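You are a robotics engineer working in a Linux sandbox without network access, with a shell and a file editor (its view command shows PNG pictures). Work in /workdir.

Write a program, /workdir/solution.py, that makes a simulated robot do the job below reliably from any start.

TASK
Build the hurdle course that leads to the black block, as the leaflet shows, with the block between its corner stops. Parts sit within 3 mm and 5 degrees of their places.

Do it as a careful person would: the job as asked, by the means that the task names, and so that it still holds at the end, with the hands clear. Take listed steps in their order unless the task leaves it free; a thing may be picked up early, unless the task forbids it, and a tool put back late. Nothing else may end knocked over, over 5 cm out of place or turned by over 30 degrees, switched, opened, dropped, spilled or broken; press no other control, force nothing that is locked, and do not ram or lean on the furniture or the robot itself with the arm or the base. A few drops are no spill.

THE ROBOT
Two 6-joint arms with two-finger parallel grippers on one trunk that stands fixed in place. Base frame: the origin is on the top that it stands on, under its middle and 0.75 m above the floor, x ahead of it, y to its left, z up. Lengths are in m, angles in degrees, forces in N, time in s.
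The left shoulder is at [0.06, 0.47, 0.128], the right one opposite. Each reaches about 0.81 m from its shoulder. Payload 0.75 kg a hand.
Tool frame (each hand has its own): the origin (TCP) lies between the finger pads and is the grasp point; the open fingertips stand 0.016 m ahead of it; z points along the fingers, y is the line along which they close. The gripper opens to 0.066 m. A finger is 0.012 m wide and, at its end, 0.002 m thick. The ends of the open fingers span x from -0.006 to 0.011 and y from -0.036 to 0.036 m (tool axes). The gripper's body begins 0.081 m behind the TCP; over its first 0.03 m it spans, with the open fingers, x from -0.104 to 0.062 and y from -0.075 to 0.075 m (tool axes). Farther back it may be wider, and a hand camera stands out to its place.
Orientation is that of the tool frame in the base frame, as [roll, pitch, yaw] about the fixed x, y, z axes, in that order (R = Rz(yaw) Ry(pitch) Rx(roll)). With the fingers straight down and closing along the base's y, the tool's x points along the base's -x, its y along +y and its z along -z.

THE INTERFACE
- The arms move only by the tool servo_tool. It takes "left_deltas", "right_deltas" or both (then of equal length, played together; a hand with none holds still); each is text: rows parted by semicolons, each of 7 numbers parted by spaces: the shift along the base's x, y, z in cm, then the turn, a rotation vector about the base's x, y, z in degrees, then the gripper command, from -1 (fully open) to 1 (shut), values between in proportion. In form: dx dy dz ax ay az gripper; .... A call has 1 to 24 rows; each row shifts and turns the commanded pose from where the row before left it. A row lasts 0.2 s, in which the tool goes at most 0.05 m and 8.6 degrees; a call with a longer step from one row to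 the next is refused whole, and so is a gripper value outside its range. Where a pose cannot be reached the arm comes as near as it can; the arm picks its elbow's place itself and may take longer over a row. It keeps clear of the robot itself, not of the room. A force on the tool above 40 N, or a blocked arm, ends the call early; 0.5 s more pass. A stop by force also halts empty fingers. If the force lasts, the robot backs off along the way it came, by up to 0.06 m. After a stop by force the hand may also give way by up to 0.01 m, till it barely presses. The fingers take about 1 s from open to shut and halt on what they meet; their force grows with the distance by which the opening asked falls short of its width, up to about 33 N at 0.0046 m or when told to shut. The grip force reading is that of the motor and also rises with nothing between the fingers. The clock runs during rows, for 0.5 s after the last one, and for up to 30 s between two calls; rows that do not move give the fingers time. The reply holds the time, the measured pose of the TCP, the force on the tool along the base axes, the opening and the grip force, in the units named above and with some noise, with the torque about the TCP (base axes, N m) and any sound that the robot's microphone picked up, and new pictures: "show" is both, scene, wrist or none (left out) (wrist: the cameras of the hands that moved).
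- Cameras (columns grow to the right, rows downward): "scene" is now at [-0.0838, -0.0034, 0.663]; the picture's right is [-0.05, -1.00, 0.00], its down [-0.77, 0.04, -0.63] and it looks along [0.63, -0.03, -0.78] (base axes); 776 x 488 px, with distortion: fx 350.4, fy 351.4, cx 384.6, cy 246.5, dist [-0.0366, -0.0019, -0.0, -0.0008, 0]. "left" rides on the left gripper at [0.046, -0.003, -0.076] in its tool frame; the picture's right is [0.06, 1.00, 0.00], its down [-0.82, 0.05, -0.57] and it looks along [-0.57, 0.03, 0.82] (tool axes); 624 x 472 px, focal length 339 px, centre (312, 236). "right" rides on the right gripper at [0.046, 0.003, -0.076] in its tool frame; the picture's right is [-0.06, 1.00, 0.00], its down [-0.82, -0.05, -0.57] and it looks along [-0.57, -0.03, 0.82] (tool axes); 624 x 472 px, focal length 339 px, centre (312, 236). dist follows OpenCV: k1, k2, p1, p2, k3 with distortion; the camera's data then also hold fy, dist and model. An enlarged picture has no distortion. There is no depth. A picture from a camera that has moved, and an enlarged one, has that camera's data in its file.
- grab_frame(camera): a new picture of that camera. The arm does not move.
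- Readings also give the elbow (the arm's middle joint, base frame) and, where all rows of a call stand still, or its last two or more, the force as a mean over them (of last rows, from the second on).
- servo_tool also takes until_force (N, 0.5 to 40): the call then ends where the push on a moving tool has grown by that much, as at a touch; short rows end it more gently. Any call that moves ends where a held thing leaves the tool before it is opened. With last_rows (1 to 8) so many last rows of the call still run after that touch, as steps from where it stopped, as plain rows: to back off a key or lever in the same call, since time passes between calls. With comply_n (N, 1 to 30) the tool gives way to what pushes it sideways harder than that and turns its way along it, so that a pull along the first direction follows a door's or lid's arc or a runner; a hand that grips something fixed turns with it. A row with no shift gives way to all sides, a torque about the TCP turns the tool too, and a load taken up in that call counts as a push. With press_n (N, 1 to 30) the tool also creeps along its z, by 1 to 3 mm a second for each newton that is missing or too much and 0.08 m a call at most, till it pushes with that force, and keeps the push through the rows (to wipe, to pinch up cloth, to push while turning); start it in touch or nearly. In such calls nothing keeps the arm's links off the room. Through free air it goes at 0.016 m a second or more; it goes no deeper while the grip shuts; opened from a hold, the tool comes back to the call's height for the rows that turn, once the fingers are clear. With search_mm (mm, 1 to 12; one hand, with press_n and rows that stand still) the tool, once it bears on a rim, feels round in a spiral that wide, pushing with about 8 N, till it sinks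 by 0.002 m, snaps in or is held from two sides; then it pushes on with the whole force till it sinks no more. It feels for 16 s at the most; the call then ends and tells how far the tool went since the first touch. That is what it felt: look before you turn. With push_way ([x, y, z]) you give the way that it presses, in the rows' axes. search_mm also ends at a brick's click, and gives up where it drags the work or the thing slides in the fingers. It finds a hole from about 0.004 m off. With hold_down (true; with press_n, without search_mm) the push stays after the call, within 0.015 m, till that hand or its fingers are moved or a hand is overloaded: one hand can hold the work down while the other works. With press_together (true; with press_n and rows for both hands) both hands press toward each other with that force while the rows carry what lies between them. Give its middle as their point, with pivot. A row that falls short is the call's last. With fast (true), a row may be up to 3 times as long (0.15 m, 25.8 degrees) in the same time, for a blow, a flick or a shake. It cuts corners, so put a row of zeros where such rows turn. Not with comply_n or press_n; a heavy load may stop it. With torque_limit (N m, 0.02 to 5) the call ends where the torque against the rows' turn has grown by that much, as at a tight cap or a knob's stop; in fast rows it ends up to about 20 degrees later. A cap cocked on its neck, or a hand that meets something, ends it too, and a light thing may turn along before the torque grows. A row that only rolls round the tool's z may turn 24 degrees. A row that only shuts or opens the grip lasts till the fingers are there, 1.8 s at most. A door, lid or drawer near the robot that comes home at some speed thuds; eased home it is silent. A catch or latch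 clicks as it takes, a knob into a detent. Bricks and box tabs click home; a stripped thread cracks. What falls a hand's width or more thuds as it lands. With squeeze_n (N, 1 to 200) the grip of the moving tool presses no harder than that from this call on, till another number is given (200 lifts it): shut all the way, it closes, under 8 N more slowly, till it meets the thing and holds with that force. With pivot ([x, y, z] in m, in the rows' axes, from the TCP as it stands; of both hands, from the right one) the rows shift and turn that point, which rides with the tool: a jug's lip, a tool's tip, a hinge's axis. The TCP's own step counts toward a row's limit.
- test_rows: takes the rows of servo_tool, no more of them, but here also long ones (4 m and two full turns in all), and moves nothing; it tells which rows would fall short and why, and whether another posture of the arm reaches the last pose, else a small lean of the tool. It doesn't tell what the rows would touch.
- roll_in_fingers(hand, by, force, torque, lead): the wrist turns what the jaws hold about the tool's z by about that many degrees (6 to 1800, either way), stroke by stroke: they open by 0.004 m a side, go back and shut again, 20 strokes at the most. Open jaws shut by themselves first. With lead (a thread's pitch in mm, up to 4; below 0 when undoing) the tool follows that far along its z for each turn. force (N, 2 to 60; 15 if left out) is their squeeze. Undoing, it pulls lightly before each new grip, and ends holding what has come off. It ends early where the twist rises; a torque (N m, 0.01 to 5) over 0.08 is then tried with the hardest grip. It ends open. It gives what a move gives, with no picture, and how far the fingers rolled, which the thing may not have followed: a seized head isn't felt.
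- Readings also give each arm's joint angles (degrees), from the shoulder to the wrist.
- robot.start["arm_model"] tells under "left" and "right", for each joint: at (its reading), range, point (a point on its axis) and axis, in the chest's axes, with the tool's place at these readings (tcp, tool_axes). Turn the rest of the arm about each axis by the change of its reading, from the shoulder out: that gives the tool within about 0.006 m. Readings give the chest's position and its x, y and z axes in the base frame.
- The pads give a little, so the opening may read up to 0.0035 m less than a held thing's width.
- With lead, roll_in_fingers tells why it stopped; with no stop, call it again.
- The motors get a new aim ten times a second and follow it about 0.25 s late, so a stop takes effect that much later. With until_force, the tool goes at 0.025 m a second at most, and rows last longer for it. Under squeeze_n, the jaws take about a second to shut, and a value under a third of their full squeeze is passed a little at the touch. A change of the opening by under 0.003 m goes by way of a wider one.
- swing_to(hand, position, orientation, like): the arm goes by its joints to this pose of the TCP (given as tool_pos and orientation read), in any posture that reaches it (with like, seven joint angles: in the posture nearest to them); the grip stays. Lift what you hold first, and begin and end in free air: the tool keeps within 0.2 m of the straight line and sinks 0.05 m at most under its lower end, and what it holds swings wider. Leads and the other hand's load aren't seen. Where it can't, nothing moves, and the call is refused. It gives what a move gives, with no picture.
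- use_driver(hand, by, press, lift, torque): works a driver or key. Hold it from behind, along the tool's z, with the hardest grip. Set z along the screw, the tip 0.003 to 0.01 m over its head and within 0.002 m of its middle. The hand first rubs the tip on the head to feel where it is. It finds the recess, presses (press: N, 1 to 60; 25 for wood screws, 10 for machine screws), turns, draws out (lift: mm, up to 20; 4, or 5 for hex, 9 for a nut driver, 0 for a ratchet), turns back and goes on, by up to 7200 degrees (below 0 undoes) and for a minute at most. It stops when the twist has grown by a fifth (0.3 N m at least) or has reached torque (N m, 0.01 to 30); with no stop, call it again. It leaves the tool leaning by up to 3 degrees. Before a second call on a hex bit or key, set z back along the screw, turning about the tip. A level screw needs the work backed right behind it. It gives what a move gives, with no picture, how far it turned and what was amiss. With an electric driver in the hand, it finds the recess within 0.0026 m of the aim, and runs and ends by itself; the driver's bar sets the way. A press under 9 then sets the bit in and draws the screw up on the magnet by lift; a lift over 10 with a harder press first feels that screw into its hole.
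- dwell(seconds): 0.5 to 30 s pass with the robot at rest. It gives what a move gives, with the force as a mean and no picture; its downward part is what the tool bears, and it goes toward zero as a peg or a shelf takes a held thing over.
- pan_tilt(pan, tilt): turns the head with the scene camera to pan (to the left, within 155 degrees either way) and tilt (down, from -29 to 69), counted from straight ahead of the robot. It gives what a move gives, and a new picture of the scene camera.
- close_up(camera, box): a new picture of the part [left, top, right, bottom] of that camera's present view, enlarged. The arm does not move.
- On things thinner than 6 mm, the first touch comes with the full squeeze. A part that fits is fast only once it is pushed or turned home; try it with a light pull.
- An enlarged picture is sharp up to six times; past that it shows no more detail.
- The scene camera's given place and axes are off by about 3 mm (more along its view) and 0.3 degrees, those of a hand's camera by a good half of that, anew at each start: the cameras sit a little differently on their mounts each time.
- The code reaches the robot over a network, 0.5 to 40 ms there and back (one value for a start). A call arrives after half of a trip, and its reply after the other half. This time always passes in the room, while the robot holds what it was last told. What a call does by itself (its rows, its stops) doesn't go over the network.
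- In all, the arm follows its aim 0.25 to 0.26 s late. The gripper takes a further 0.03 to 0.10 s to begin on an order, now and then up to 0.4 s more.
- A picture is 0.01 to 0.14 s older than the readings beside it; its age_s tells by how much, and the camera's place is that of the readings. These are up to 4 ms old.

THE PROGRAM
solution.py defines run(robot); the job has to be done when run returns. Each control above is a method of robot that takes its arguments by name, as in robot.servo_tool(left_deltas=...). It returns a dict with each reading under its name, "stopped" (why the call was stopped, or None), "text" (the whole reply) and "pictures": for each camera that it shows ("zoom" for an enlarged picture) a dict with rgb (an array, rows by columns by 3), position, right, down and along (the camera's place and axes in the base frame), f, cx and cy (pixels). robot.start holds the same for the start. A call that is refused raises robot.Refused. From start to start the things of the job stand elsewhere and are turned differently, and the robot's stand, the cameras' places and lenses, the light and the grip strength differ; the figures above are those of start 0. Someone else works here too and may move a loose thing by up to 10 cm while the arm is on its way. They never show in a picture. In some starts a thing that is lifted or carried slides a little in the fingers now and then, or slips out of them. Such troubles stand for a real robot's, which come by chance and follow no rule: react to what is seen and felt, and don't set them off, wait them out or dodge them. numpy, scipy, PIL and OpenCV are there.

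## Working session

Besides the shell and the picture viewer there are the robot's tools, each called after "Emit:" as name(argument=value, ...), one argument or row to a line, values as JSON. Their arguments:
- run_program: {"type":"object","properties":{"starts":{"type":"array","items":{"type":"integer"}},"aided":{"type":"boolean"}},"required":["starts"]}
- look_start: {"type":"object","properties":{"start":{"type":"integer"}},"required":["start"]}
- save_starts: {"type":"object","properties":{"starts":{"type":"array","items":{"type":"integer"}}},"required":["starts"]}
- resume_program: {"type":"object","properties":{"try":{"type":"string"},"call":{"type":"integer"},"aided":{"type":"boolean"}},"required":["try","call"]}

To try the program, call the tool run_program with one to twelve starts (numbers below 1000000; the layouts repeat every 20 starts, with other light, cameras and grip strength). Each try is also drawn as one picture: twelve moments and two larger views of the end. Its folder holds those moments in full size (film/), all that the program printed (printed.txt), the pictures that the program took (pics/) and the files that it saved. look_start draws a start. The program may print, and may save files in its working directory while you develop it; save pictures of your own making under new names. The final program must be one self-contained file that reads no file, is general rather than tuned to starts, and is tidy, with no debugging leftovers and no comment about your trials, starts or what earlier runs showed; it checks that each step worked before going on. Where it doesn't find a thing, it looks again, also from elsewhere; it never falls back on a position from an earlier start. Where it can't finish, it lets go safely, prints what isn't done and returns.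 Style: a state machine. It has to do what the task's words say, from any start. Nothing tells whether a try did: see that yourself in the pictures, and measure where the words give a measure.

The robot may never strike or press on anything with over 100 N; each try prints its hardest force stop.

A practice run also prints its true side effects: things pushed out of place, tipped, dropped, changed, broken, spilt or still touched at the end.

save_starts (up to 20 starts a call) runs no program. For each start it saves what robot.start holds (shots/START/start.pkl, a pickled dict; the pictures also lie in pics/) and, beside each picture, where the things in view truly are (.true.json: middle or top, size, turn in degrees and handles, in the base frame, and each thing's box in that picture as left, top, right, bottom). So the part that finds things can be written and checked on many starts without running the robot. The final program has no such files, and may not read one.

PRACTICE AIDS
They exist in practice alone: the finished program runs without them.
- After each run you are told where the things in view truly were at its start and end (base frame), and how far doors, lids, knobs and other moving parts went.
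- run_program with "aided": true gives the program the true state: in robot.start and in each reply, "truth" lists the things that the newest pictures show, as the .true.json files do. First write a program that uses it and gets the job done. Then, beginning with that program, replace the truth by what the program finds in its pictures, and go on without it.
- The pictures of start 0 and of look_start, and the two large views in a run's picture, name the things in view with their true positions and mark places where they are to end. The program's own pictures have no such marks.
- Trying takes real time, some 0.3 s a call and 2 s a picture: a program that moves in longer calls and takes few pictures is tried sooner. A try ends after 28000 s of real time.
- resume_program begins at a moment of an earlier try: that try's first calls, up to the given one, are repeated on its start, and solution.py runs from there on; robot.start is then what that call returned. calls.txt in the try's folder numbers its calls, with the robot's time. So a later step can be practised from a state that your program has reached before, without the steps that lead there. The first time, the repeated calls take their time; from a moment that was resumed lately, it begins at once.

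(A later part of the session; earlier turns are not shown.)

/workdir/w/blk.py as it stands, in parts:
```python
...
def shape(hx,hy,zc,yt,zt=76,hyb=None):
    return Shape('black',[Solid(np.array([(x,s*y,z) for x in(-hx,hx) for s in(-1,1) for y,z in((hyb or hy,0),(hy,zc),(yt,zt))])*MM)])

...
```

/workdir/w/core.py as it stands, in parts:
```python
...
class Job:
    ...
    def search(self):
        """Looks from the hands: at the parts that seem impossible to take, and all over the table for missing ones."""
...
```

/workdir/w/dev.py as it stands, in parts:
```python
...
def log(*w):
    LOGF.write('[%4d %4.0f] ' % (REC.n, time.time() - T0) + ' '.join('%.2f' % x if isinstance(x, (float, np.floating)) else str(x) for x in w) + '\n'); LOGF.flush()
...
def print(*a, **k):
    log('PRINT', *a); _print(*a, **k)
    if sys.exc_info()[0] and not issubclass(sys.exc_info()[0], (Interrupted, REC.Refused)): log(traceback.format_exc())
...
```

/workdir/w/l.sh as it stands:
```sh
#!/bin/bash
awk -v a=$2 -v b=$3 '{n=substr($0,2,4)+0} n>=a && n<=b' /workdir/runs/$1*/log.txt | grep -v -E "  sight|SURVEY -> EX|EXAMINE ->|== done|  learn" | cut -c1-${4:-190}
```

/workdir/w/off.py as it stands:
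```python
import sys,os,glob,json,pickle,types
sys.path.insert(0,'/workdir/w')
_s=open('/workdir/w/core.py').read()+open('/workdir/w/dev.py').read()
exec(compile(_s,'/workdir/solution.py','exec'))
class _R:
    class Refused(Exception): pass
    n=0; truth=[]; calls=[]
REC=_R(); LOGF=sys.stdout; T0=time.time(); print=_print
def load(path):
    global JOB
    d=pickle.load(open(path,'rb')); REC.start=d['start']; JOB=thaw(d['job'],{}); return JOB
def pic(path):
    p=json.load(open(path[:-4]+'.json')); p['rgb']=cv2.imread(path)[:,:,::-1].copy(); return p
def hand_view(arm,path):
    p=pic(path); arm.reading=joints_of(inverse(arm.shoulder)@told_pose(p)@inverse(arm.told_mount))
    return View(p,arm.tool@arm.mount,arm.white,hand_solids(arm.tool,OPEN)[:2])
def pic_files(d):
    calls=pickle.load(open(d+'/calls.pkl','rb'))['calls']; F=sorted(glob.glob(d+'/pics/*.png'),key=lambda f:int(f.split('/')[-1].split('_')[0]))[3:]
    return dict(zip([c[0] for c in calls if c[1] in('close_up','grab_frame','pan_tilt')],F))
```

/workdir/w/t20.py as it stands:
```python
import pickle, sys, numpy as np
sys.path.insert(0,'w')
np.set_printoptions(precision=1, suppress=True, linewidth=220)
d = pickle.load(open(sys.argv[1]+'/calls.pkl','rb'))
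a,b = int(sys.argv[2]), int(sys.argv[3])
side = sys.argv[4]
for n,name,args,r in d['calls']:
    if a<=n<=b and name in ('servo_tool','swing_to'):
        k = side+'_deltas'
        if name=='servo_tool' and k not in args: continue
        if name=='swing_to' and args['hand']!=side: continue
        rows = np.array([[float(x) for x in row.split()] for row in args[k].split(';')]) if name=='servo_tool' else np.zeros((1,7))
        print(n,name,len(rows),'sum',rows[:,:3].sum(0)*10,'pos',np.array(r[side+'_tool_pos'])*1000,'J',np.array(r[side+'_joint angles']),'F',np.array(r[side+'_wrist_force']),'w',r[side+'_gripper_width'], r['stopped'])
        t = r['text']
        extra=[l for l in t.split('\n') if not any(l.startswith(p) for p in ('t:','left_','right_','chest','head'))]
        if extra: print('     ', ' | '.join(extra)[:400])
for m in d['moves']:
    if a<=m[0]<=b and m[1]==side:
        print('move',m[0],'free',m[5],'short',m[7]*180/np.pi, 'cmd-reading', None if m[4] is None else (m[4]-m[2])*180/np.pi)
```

```bash
cd /workdir && w/l.sh 019_start88 167 300 | head -50; awk -v a=167 -v b=260 '{n=substr($0,2,4)+0} n>=a && n<=b' runs/019_start88/log.txt | grep -E "sight|learn" | cut -c1-150
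```

```text
[ 167  322] CHOOSE -> INSPECT corner stop right cost 0.3 w28 open 44 lean 0 at [ 371. -341.   40.]
[ 170  326]   remeasure corner stop True [0.93 0.99] [96 76] merits [2.8] rot[0.2 0.1 0.1] mm[-0.3 -0.  -1.1] truth e=[ 1.7  0.7 -0.4] tilt 0/0 yaw -89.8/-90.0
[ 170  327] INSPECT -> GRASP corner stop right cost 0.3 w28 open 44 lean 0 at [ 371. -341.   39.]
[ 176  333] GRASP -> CARRY 
[ 178  335]   held [0.8  0.95] [84 42] rot[ 0.2  0.3 -0.1] mm[ 0.2 -0.7  0.1] w 26.90 truth e=[ 2.   1.3 -0.2] tilt 1/0 yaw -90.3/-90.0
[ 179  338] CARRY -> SEAT corner stop 4 lean 0
[ 181  340]   held [0.82 0.  ] [86  0] rot[ 1.7 -2.1  0.3] mm[-0.6 -0.3  2.5] w 26.90 truth e=[ 0.3  0.6 -0.1] tilt 2/2 yaw -90.4/-90.0
[ 189  348]   push False [ 0.9 -1. 22.4] [-0.9 -0.4 18.9] [-0.5 0.9 14.5] [-1.2 -1.8 12.7] [-0.3 -2. 13.1] [ 0.2 0.2 13.3] *[1.3 2. 8.9]
[ 193  353]   held [0.82 0.  ] [87  0] rot[0.2 0.9 0.4] mm[ 0.2 -0.1 -0.4] w 26.90 truth e=[ 0.4  0.6 -0.9] tilt 1/3 yaw -89.8/-89.0
[ 198  358]   push False [ 0.1 0.9 23.4] [ 0.3 0.8 18.6] [ 0.  0.3 14.8] *[1. 2.3 8.9]
[ 202  362]   held [0.8 0. ] [77  0] rot[-0.4  0.1  1.4] mm[ 0.7 -0.3 -1.7] w 27.00 truth e=[ 1.6  0.4 -0.4] tilt 1/5 yaw -91.3/-89.0
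[ 207  368]   push False [-1.1 -0.8 24. ] [ 0.2 -1.1 18. ] [ 0.1 -0.2 13.4] *[ 1.  2.8 10.5]
[ 211  372]   held [0.79 0.  ] [76  0] rot[-0.2  1.1  0.5] mm[ 0.2 -0.1 -0.5] w 27.00 truth e=[ 2.  -0.2  0.2] tilt 1/6 yaw -90.2/-88.0
[ 216  378]   push False [ 0.7 1.9 25.3] [ 0. -0.1 16.8] [-0.4 -0.3 12.8] *[-0.1 2.8 9.5]
[ 220  383]   held [0.79 0.  ] [75  0] rot[-0.2  5.4  1. ] mm[ 0.4 -0.1 -1.6] w 27.00 truth e=[ 1.7  0.1 -0.2] tilt 6/9 yaw -90.9/-88.0
[ 225  389]   push False [ 0.5 -0.3 23. ] [-0.3 -0.4 18.4] [-0.7 -0.3 13.4] *[0.3 3.4 9.7]
[ 229  393]   held [0.77 0.  ] [73  0] rot[0.1 1.7 0.5] mm[ 0.3 -0.3 -0.7] w 27.40 truth e=[ 2.3 -0.1 -0.7] tilt 2/6 yaw -90.3/-86.0
[ 234  398]   push False [ 1.2 0.6 23.8] [-0.4 -0.1 17.1] [-0.4 -0.5 13.6] *[0.8 3.3 9.6]
[ 238  403]   held [0.77 0.  ] [74  0] rot[-0.1  0.3  0.2] mm[ 0.   0.1 -0.1] w 27.20 truth e=[ 1.9 -0.1 -0.5] tilt 0/5 yaw -89.8/-86.0
[ 243  409]   push False [ 0.7 0.3 23.1] [ 0.4 0.4 18.1] [ 0.3 0.3 13.7] *[0.4 2. 9.7]
[ 247  413]   held [0.77 0.  ] [75  0] rot[-0.   0.4  0.1] mm[-0.  0. -0.] w 27.20 truth e=[ 1.7  0.7 -0.2] tilt 1/5 yaw -89.7/-86.0
[ 255  421]   push False [-0.  0.6 23.2] [ 0.1 -0.4 18. ] [-1.2 0.2 15. ] [ 0.5 1.9 14.9] [-0.4 -2.5 12.5] [-0.7 1.3 14.4] *[-0.8 2.9 9.8]
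[ 259  424]   held [0.76 0.  ] [74  0] rot[-0.2  0.9  0. ] mm[ 0.1  0.1 -0.2] w 27.40 truth e=[ 1.5  0.  -0.8] tilt 1/6 yaw -89.7/-86.0
[ 260  425] SEAT -> CARRY 
[ 262  428]   held [0.76 0.  ] [74  0] rot[-0.1  0.1 -0. ] mm[ 0.  0. -0.] w 27.40 truth e=[ 1.6  0.  -0.7] tilt 1/6 yaw -89.6/-86.0
[ 262  428] CARRY -> SEAT corner stop 4 lean 8
[ 264  430]   held [0.76 0.  ] [74  0] rot[ 0.  0. -0.] mm[ 0. -0. -0.] w 27.40 truth e=[ 1.6  0.2 -0.6] tilt 1/6 yaw -89.6/-86.0
[ 269  435]   push False [ 0.9 -0.2 23.3] [ 0.1 1.1 18.7] [-0.5 -0.1 13.4] *[0. 3.1 8.8]
[ 273  439]   held [0.76 0.  ] [73  0] rot[0.3 3.  0.2] mm[ 0.3 -0.2 -1.7] w 27.40 truth e=[ 1.2 -0.  -0.8] tilt 3/7 yaw -89.9/-86.0
[ 278  443]   push False [-1.2 -0.6 22.1] [ 0.1 0.1 17.1] [ 0.3 0. 14. ] *[1.4 4.5 9.2]
[ 282  447]   held [0.77 0.  ] [74  0] rot[-0.1  1.7  0.3] mm[ 0.1  0.1 -0.4] w 27.20 truth e=[ 2.1 -0.1 -1. ] tilt 2/5 yaw -89.9/-86.0
[ 287  452]   push False [ 0.4 0.5 22.4] [-0. -0.3 17.8] [ 0. -0.3 14.4] *[0.6 4.1 9. ]
[ 291  456]   held [0.79 0.  ] [74  0] rot[-0.4  2.1  0.7] mm[ 0.2  0.2 -1. ] w 27.20 truth e=[ 1.6 -0.3 -0.2] tilt 2/7 yaw -90.4/-86.0
[ 296  462]   push False [ 0.8 0.4 22.3] [-0.2 0.6 17.5] [-0.2 -0.2 13.2] *[0.5 4. 9.5]
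[ 300  466]   held [0.78 0.88] [73 15] rot[-0.9  5.   0. ] mm[-0.1  0.2 -0.9] w 27.40 truth e=[ 1.5  0.3 -0.7] tilt 5/8 yaw -89.2/-86.0
[ 182  341]   sight 55 0.81 rot[ 0.   0.1 -0.1] mm[0.2 0.  0.2]
[ 194  353]   sight 56 0.86 rot[ 0.  0. -0.] mm[ 0.  -0.2  0.3]
[ 203  363]   sight 59 0.91 rot[ 0.1  0.  -0. ] mm[ 0.1 -0.1  0.3]
[ 212  373]   sight 52 0.88 rot[ 0.1 -0.  -0. ] mm[-0.2 -0.2  0.2]
[ 221  384]   sight 52 0.90 rot[ 0.1 -0.  -0. ] mm[-0.3 -0.1  0.3]
[ 230  394]   sight 53 0.90 rot[ 0.1 -0.  -0. ] mm[-0.4 -0.2  0.1]
[ 239  404]   sight 47 0.84 rot[ 0.2  0.1 -0.1] mm[-0.1 -0.3 -0.3]
[ 248  414]   sight 62 0.98 rot[ 0.1  0.1 -0.1] mm[ 0.  -0.3  0. ]
[ 260  425]   sight 47 0.85 rot[ 0.1  0.1 -0. ] mm[-0.  -0.1 -0. ]
```

```bash
cd /workdir && w/l.sh 019_start88 608 680 170 | head -28;  w/l.sh 019_start88 818 890 170 | head -22
```

```text
[ 608  958] CHOOSE -> INSPECT blue post left cost 0.7 w18 open 34 lean 20 at [339. 380.  85.]
[ 611  962]   remeasure blue post True [1. 1.] [78 84] merits [2.85 2.58] rot[-0.1  0.  -0. ] mm[ 0.8  0.3 -0.5] truth e=[-1.3  1.8 -0.7] tilt 0/0 yaw 179.6/-91.0
[ 611  962] INSPECT -> GRASP blue post left cost 0.7 w18 open 34 lean 20 at [340. 380.  84.]
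[ 616  969] GRASP -> CARRY 
[ 618  971]   held [0.96 1.  ] [77 67] rot[0.1 0.1 0.3] mm[ 0.1 -0.5  0.7] w 17.10 truth e=[-1.3  1.2 -0.5] tilt 0/0 yaw 178.8/-91.0
[ 619  976] CARRY -> SEAT far blue post lean 21
[ 621  978]   held [0.94 0.83] [75 19] rot[0.2 0.  0. ] mm[ 0.4 -0.  -0.7] w 17.10 truth e=[0.5 1.5 2.1] tilt 1/1 yaw -179.8/-90.0
[ 628  987]   push False [-1.1 -0.1 19.7] [-1.1 0.9 14.5] [-0.4 0.2 14.6] *[-0.2 -2.5 2.1] *[-0.1 -2.9 1.9] *[-0. -5.6 2.2]
[ 632  991]   held [0.92 1.  ] [79 23] rot[ 0.4  6.6 -0.5] mm[ 0.5 -0.1 -1.8] w 17.10 truth e=[-0.2  1.4  3.3] tilt 6/6 yaw -179.4/-90.0
[ 640 1000]   push False [ 0.2 0.1 21.2] [-0.1 1.1 15.6] [ 0.4 -0. 16.9] [-0.3 -1.8 16.3] [-0.3 -1.8 16.2] [-0.3 -2.1 16.1] *[ 1.2 -8.2 15.6]
[ 644 1004]   held [0.79 0.94] [77 33] rot[-0.2  3.7 -0.6] mm[0.1 0.1 0.3] w 17.10 truth e=[0.4 1.4 4.9] tilt 3/3 yaw -179.5/-90.0
[ 645 1005] SEAT -> CARRY 
[ 647 1007]   held [0.8  0.94] [78 33] rot[-0.  0. -0.] mm[ 0.1  0.  -0. ] w 17.10 truth e=[0.4 1.4 5.1] tilt 3/3 yaw -179.5/-90.0
[ 648 1009] CARRY -> SEAT far blue post lean 30
[ 650 1011]   held [0.81 0.85] [79 35] rot[0.1 0.  0.1] mm[-0.2 -0.  -0.2] w 17.10 truth e=[-0.2  1.7  4.9] tilt 0/0 yaw -179.5/-90.0
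[ 656 1018]   push False [ 0.3 0.8 24.5] [-0.1 1.1 14.8] [-0.5 0.1 12.4] *[-0.6 -1.9 4.5] *[-0.4 -5.5 5.1]
[ 660 1023]   held [0.85 1.  ] [72 48] rot[0.1 5.1 0.6] mm[ 0.9 -0.1  0.5] w 17.10 truth e=[0.1 1.1 3.7] tilt 5/5 yaw 179.6/-91.0
[ 667 1031]   push False [-0.3 0.4 22.5] [ 0.1 -0.3 16.4] [-0.4 -0.3 14.2] *[-0.5 -3.3 3.7] *[-0.4 -3.8 3.7] *[-0.4 -4.4 3.7]
[ 671 1035]   held [0.83 0.98] [68 52] rot[-0.1  4.9  0.1] mm[2.8 0.  2.5] w 17.10 truth e=[-0.3  1.5 -0. ] tilt 5/5 yaw -179.8/-90.0
[ 672 1036] SEAT -> CARRY 
[ 674 1039]   held [0.87 0.98] [71 52] rot[-0.1  0.  -0.1] mm[-0.2  0.   0.1] w 17.10 truth e=[-0.1  1.3  0.3] tilt 5/5 yaw -179.7/-90.0
[ 675 1040] CARRY -> SEAT far blue post lean 40
[ 677 1042]   held [0.88 0.87] [72 48] rot[ 0.2 -0.   0.2] mm[ 0.2 -0.  -0.1] w 17.10 truth e=[ 0.2  1.  -0. ] tilt 0/1 yaw -179.9/-90.0
[ 818 1215] CHOOSE -> INSPECT green post left cost 4.8 w18 open 34 lean 20 at [201. 425.  47.]
[ 820 1219]   remeasure green post True [1. 1.] [ 90 113] merits [2.92 2.83] rot[ 0.1 -0.1 -0.3] mm[3.1 1.  1.6] truth e=[-1.2  1.1  0.2] tilt 1/0 yaw 30.9/121.0
[ 820 1219] INSPECT -> GRASP green post left cost 4.4 w18 open 34 lean 20 at [204. 426.  49.]
[ 826 1226] GRASP -> CARRY 
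[ 828 1227]   held [0.96 0.97] [87 28] rot[ 2.3 -2.5  0.7] mm[-1.2 -0.9  0.3] w 17.40 truth e=[-1.6 -0.2  0.2] tilt 3/1 yaw 30.3/120.0
[ 830 1233] CARRY -> SEAT far green post lean 23
[ 832 1234]   held [0.92 0.97] [76 57] rot[-1.3  1.9 -0.2] mm[1.  0.2 1.7] w 17.30 truth e=[0.1 1.1 0.1] tilt 3/3 yaw 179.5/-91.0
[ 840 1242]   push False [-1.1 -1.7 25.3] [-2.5 -0.3 16.6] [ 0.4 1.1 13.4] [ 0.5 -1.4 14.7] [-1.  0.7 12.8] [ 0.1 0.6 14.2] *[ 1.1 -3.3 9.3]
[ 844 1247]   held [0.86 1.  ] [55 66] rot[-1.5 -3.8 -0.3] mm[-0.1  0.1 -0.7] w 17.30 truth e=[-0.4  0.7 -0.2] tilt 4/5 yaw -179.8/-90.0
[ 851 1254]   push False [ 0.2 0.3 22.2] [ 0.  0.8 19.1] [-1.1 -1. 14.4] [ 1.1 0.4 13.6] [ 0.3 0.2 13.7] *[ 1.3 -2.7 9.1]
[ 855 1257]   held [0.94 1.  ] [49 66] rot[-0.6 -4.3 -0.5] mm[-0.8  0.2  0. ] w 17.30 truth e=[ 0.1  0.2 -0.3] tilt 4/4 yaw -179.8/-90.0
[ 861 1265]   push False [-0.7 -0.2 21.3] [-0.2 0.1 18. ] [ 0.1 -0.9 13.1] [ 0.1 0.2 12.7] *[ 1.2 -1.2 8.9]
[ 865 1268]   held [0.83 0.83] [44 54] rot[ 0.  -0.1  0.3] mm[ 0.  -0.1 -0. ] w 17.30 truth e=[-0.4  0.6  0. ] tilt 0/1 yaw 179.8/-90.0
[ 870 1273]   push False [-0.8 1. 24.5] [-1.1 -0.6 18.4] [ 0.1 -0.3 14.5] *[ 1.4 -2.7 8.7]
[ 874 1277]   held [0.93 1.  ] [64 68] rot[-0.7 -3.9 -0.2] mm[-0.4  0.2 -0.4] w 17.30 truth e=[-0.7  1.  -0.6] tilt 4/4 yaw -179.7/-90.0
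[ 875 1278] SEAT -> CARRY 
[ 877 1280]   held [0.87 1.  ] [60 68] rot[0.1 0.  0. ] mm[-0.  -0.1  0. ] w 17.30 truth e=[-0.6  0.9 -0.5] tilt 4/4 yaw -179.6/-90.0
[ 878 1281] CARRY -> SEAT far green post lean 32
[ 880 1283]   held [0.88 0.88] [66 61] rot[ 0.1 -0.3 -0.1] mm[-0.1 -0.  -0.1] w 17.30 truth e=[ 0.2  1.4 -0.4] tilt 1/1 yaw -179.4/-90.0
[ 885 1288]   push False [ 0.8 0.5 22.9] [ 0.5 -0.3 18.6] [-0.5 -0.3 13.8] *[ 1.1 -2.1 9.1]
[ 889 1292]   held [0.56 1.  ] [36 74] rot[ 0.6 -3.1 -0.6] mm[-0.4  0.1 -0.1] w 17.30 truth e=[ 0.1  1.1 -0.3] tilt 3/3 yaw -178.9/-90.0
```

```bash
cd /workdir && cat > w/t25.py <<'EOF'
import re,glob,sys,numpy as np,collections
np.set_printoptions(precision=2,suppress=True)
R=[]
for p in sorted(sum((glob.glob(f'runs/{a}*/log.txt') for a in sys.argv[1:]),[])):
    seen=collections.Counter()
    for l in open(p):
        m=re.search(r'INSPECT -> GRASP .* (left|right) cost',l)
        if m: side=m[1]
        if 'CARRY -> SEAT' in l: name=l.split('SEAT')[1].split('lean')[0].strip()
        m=re.search(r'held .*truth e=\[([^\]]*)\]',l)
        if m: e=np.array(m[1].split(),float)
        if ' push ' in l and not any(k in name for k in ('bar','block')):
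            seen[name]+=1
            if seen[name]>2: continue
            ok='True' in l; v=[np.array(x.split(),float) for x in re.findall(r'\*\[([^\]]*)\]',l)]; f=[np.array(x.split(),float) for x in re.findall(r'[^*]\[([^\]]*)\]',l)]
            rad=np.array([.22,.4 if side=='right' else -.45]); rad/=np.linalg.norm(rad); M=np.array([rad,[-rad[1],rad[0]]])
            R.append((v[0][2]<6,*M@f[-1][:2],*M@e[:2],*M@v[0][:2],len(f),f[-1][2],side=='right'))
R=np.array(R,float); ok=R[:,0]>0
print(len(R),ok.mean()); print('cols: last free (rad,tan), truth e (rad,tan), landing, nfree, height,right')
for m in (ok,~ok): print(m.sum(),R[m,1:].mean(0),R[m,1:].std(0))
t=R[:,1:3]-R[:,3:5]
for k in (0,1):
  for lo,hi in ((-9,-1),(-1,-.4),(-.4,.2),(.2,.8),(.8,9)):
    m=(t[:,k]>=lo)&(t[:,k]<hi); print('rad tan'.split()[k],lo,hi,m.sum(),ok[m].mean().round(2))
for n in (3,4,5,6): print(n,(R[:,7]==n).sum(),ok[R[:,7]==n].mean().round(2))
EOF
python w/t25.py 013 014 015 016 019
```

```text
232 0.7844827586206896
cols: last free (rad,tan), truth e (rad,tan), landing, nfree, height,right
182 [-0.03  0.   -0.09  0.19  0.27  0.01  3.95 13.73  0.36] [0.53 0.44 0.57 0.47 0.62 0.68 1.14 0.95 0.48]
50 [ 0.14  0.14  0.06  0.4   2.31  0.14  4.42 14.11  0.54] [0.65 0.59 0.59 0.51 1.52 1.03 1.27 0.91 0.5 ]
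rad -9 -1 20 0.9
rad -1 -0.4 45 0.73
rad -0.4 0.2 66 0.73
rad 0.2 0.8 58 0.83
rad 0.8 9 43 0.81
tan -9 -1 26 0.62
tan -1 -0.4 55 0.84
tan -0.4 0.2 99 0.78
tan 0.2 0.8 36 0.86
tan 0.8 9 16 0.75
3 110 0.84
4 49 0.82
5 25 0.72
6 48 0.67
```

```bash
cd /workdir && w/l.sh 019_start75 680 703 170 | head -12; python - <<'EOF'
import cv2,glob,numpy as np
fs=sorted(glob.glob('runs/019_start75/dbg/*pre.jpg'))
ims=[cv2.imread(f) for f in (fs[-4],fs[-1])]
W=max(x.shape[1] for x in ims)
cv2.imwrite('/tmp/a.png',np.vstack([np.pad(x,((0,0),(0,W-x.shape[1]),(0,0))) for x in ims]))
EOF
ls runs/019_start75/st | tail -5; python w/t23.py runs/019_start75/st/0693_CHOOSE.pkl | sed 's/np.float64//g'
```

```text
[ 685 1008] CHOOSE -> INSPECT bar right cost 6.4 w12 open 19 lean 3 at [ 336. -133.   26.]
[ 689 1015]   remeasure bar True [0.95] [59] merits [2.1] rot[ 0.4 -4.  -2.7] mm[-0.8  3.  -3.1] truth e=[2.6 0.7 1.9] tilt 1/56 yaw 5.7/95.0
[ 689 1015] INSPECT -> CHOOSE bar right cost 6.4 w12 open 19 lean 3 at [ 336. -133.   26.]
[ 689 1089] CHOOSE -> SEARCH 
[ 693 1110]   remeasure bar True [0.96] [80] merits [2.43] rot[-0.1  1.1 -0.1] mm[-0.3  0.3 -1.3] truth e=[2.3 1.  0.6] tilt 0/56 yaw 5.5/95.0
[ 693 1110] SEARCH -> EXAMINE 
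[ 693 1178] CHOOSE -> SHOVE 
[ 693 1178] SHOVE -> SEARCH 
[ 695 1198]   remeasure bar True [0.97] [75] merits [2.39] rot[ 0.  -0.  -0.1] mm[-0.2 -0.2 -0.2] truth e=[2.  0.8 0.4] tilt 0/56 yaw 5.4/95.0
[ 695 1198] SEARCH -> EXAMINE 
[ 695 1274] CHOOSE -> SHOVE 
[ 695 1274] SHOVE -> SEARCH 
0693_CHOOSE.pkl
0695_CHOOSE.pkl
0697_CHOOSE.pkl
0699_CHOOSE.pkl
0701_CHOOSE.pkl
[(array([573., -16.,  -0.]), (1.1)), (array([573., -16.,  -0.]), (1.1)), (array([541., 410.,   0.]), (1.6)), (array([ 646., -410.,   -0.]), (23.2))]
[-1.   -0.09] 0.025 [0. 0. 0. 0. 0. 0.] inf [((inf), (inf)), ((1.0), (2.7))]
[-1.   -0.09] 0.05 [0. 0. 0. 0. 0. 0.] 11.01726691197158 [((inf), (inf)), ((1.0), (3.5))]
[-1.   -0.09] 0.09 [0. 0. 0. 0. 0. 0.] 3.3611357222020293 [((inf), (inf)), ((1.0), (inf))]
[ 0.09 -1.  ] 0.025 [0. 0. 0. 0. 0. 0.] inf [((inf), (inf)), ((inf), (inf))]
[ 0.09 -1.  ] 0.05 [0. 0. 0. 0. 0. 0.] inf [((inf), (inf)), ((inf), (inf))]
[ 0.09 -1.  ] 0.09 [0. 0. 0. 0. 0. 0.] inf [((inf), (inf)), ((inf), (inf))]
[1.   0.09] 0.025 [0. 0. 0. 0. 0. 0.] 6.708605676054269 [((inf), (inf)), ((inf), (inf))]
[1.   0.09] 0.05 [0. 0. 0. 0. 0. 0.] 3.364875554553801 [((inf), (inf)), ((inf), (inf))]
[1.   0.09] 0.09 [0. 0. 0. 0. 0. 0.] 1.2679296715394797 [((inf), (inf)), ((inf), (inf))]
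[-0.09  1.  ] 0.025 [0. 0. 0. 0. 0. 0.] inf [((inf), (inf)), ((inf), (inf))]
[-0.09  1.  ] 0.05 [0. 0. 0. 0. 0. 0.] inf [((inf), (inf)), ((inf), (inf))]
[-0.09  1.  ] 0.09 [0. 0. 0. 0. 0. 0.] inf [((inf), (inf)), ((inf), (inf))]
bar [ 356.77 -125.95    6.56] None 0.09880566596984863
```

View /tmp/a.png

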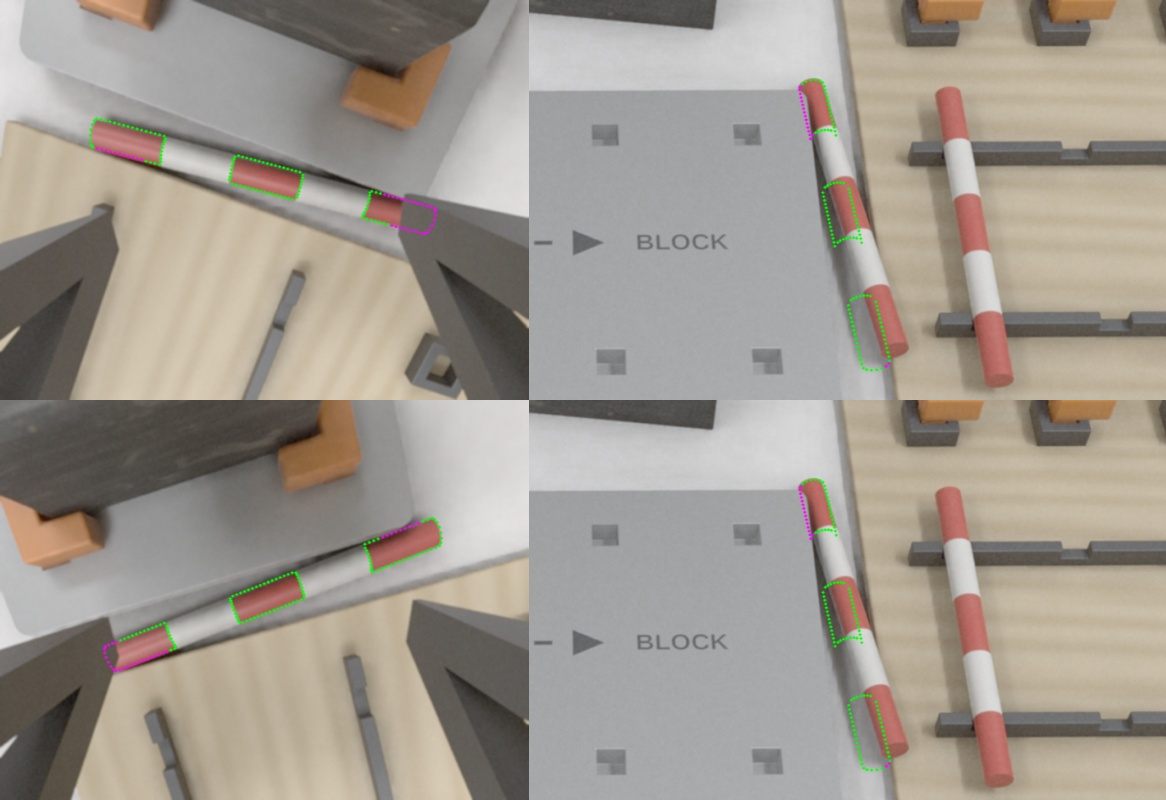

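```bash
cd /workdir && w/l.sh 019_start73 288 312 170 | head -16; python w/t20.py runs/019_start73 293 303 left | grep -v "joints allow" | cut -c1-200
```

```text
[ 288  459] CHOOSE -> INSPECT block left cost 8.1 w51 open 66 lean 40 at [493. -71.  58.]
[ 291  466]   remeasure block True [0.66 0.81] [ 48 109] merits [2.1  1.38 1.32] rot[ 0.3 -0.3  0. ] mm[ 0.4 -0.3  0.5] truth e=[ 1.5  0.7 -0.6] tilt 1/0 yaw 124.8/-146.0
[ 291  466] INSPECT -> GRASP block left cost 8.2 w51 open 66 lean 40 at [494. -71.  59.]
[ 298  474] GRASP -> CARRY 
[ 300  477]   held [0.76 0.82] [44 76] rot[ 0.4 -0.5  0. ] mm[-0.8 -0.4 -0.1] w 50.60 truth e=[ 0.6 -0.1 -0.3] tilt 1/1 yaw 123.9/-146.0
[ 301  479] STOPPED stopped in row 5 (left hand): the force on the tool passed its limit at 40 N (the readings are from after the stop); the commanded pose is now the mea
[ 301  479] PRINT Carry was interrupted: stopped in row 5 (left hand): the force on the tool passed its limit at 40 N (the readings are from after the stop); the commande
[ 301  479] CARRY -> RECOVER spot [ 135. -205.    0.] lean 35
[ 302  480] RECOVER -> CARRY 
[ 304  485]   held [0.44 0.74] [26 70] rot[ 0.3  1.  -0.7] mm[0.2 0.1 0. ] w 50.60 truth e=[ 0.7 -1.  -0.8] tilt 5/5 yaw 121.0/-149.0
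[ 305  491] CARRY -> SEAT spot [ 135. -205.    0.] lean 41
[ 307  496]   held [0.53 0.25] [27 10] rot[0. 0. 0.] mm[0. 0. 0.] w 50.60 truth e=[ 0.6 -1.4 -0.3] tilt 1/1 yaw 90.2/180.0
[ 310  500] SEAT -> RELEASE 
293 servo_tool 3 sum [10.5 -0.5 -6.4] pos [477.1 -42.1  95.2] J [49.9 41.7  0.  59.7  4.7 40.9 -8.5] F [-12.   13.8  -0.6] w 0.0659 None
294 servo_tool 3 sum [-5.3 -4.8  0.5] pos [474.4 -46.4  95.9] J [50.4 42.1  0.  58.9  4.1 41.4 -7.4] F [-9.5 13.9 -1.7] w 0.0659 None
295 servo_tool 7 sum [ 21.4 -29.2 -41.2] pos [496.7 -74.8  54.7] J [50.5 54.7  0.  43.   3.6 44.7 -7.1] F [-13.6  17.6   0. ] w 0.0659 None
296 servo_tool 3 sum [-0.  -0.9 25.1] pos [496.3 -75.1  54.3] J [50.5 54.7  0.  43.1  3.9 44.8 -7.7] F [ 11.7 -13.5  -1.4] w 0.0659 None
297 servo_tool 2 sum [0. 0. 0.] pos [495.8 -75.5  54.6] J [50.6 54.7  0.  43.1  3.8 44.8 -7.5] F [ 5.4 -4.8  0.1] w 0.0506 None
298 servo_tool 11 sum [-0.1  0.4 35.1] pos [493.  -74.7  70.7] J [50.6 54.5  0.  39.6  4.2 49.8 -7.8] F [  8.  -10.4  -7.2] w 0.0506 None
301 servo_tool 17 sum [-359. -116.  -37.] pos [460.2 -85.2  72.6] J [53.2 53.2  0.  40.6  4.4 53.2 -8.2] F [-14.3  18.1  -5.1] w 0.0506 stopped in row 5 (left hand): the force on the tool passed its l
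302 servo_tool 5 sum [ 0.  0. 25.] pos [460.1 -86.1  95.8] J [53.2 53.6  0.  35.4  4.2 58.1 -7.9] F [-13.4  18.7  -6.4] w 0.0506 None
move 293 free True short [-0.5  0.2 -0.7  0.4  0.5 -0.5] cmd-reading [-0.  -0.1 -1.6  0.5  0.7 -0.7]
move 294 free True short [ 0.1 -0.1  0.1 -0.3  0.1  0.7] cmd-reading [-0.1 -0.3 -1.1  0.   0.6  0.1]
move 295 free False short [-0.  -0.1  0.6 -0.4 -0.6  0.4] cmd-reading [-0.2 -0.5 -0.5 -0.2 -0.1  0.2]
move 296 free True short [-0.  -0.2  0.6 -0.  -0.6 -0.3] cmd-reading [-0.2 -3.   0.1 -0.1 -0.3 -0.1]
move 298 free False short [ 0.  -0.9 -0.1  0.4 -0.5 -0.4] cmd-reading [-0.2 -3.8 -1.2  0.6  0.  -0.6]
move 301 free True short [-28.2  -8.2  15.   -4.2 -10.2   5.1] cmd-reading None
```

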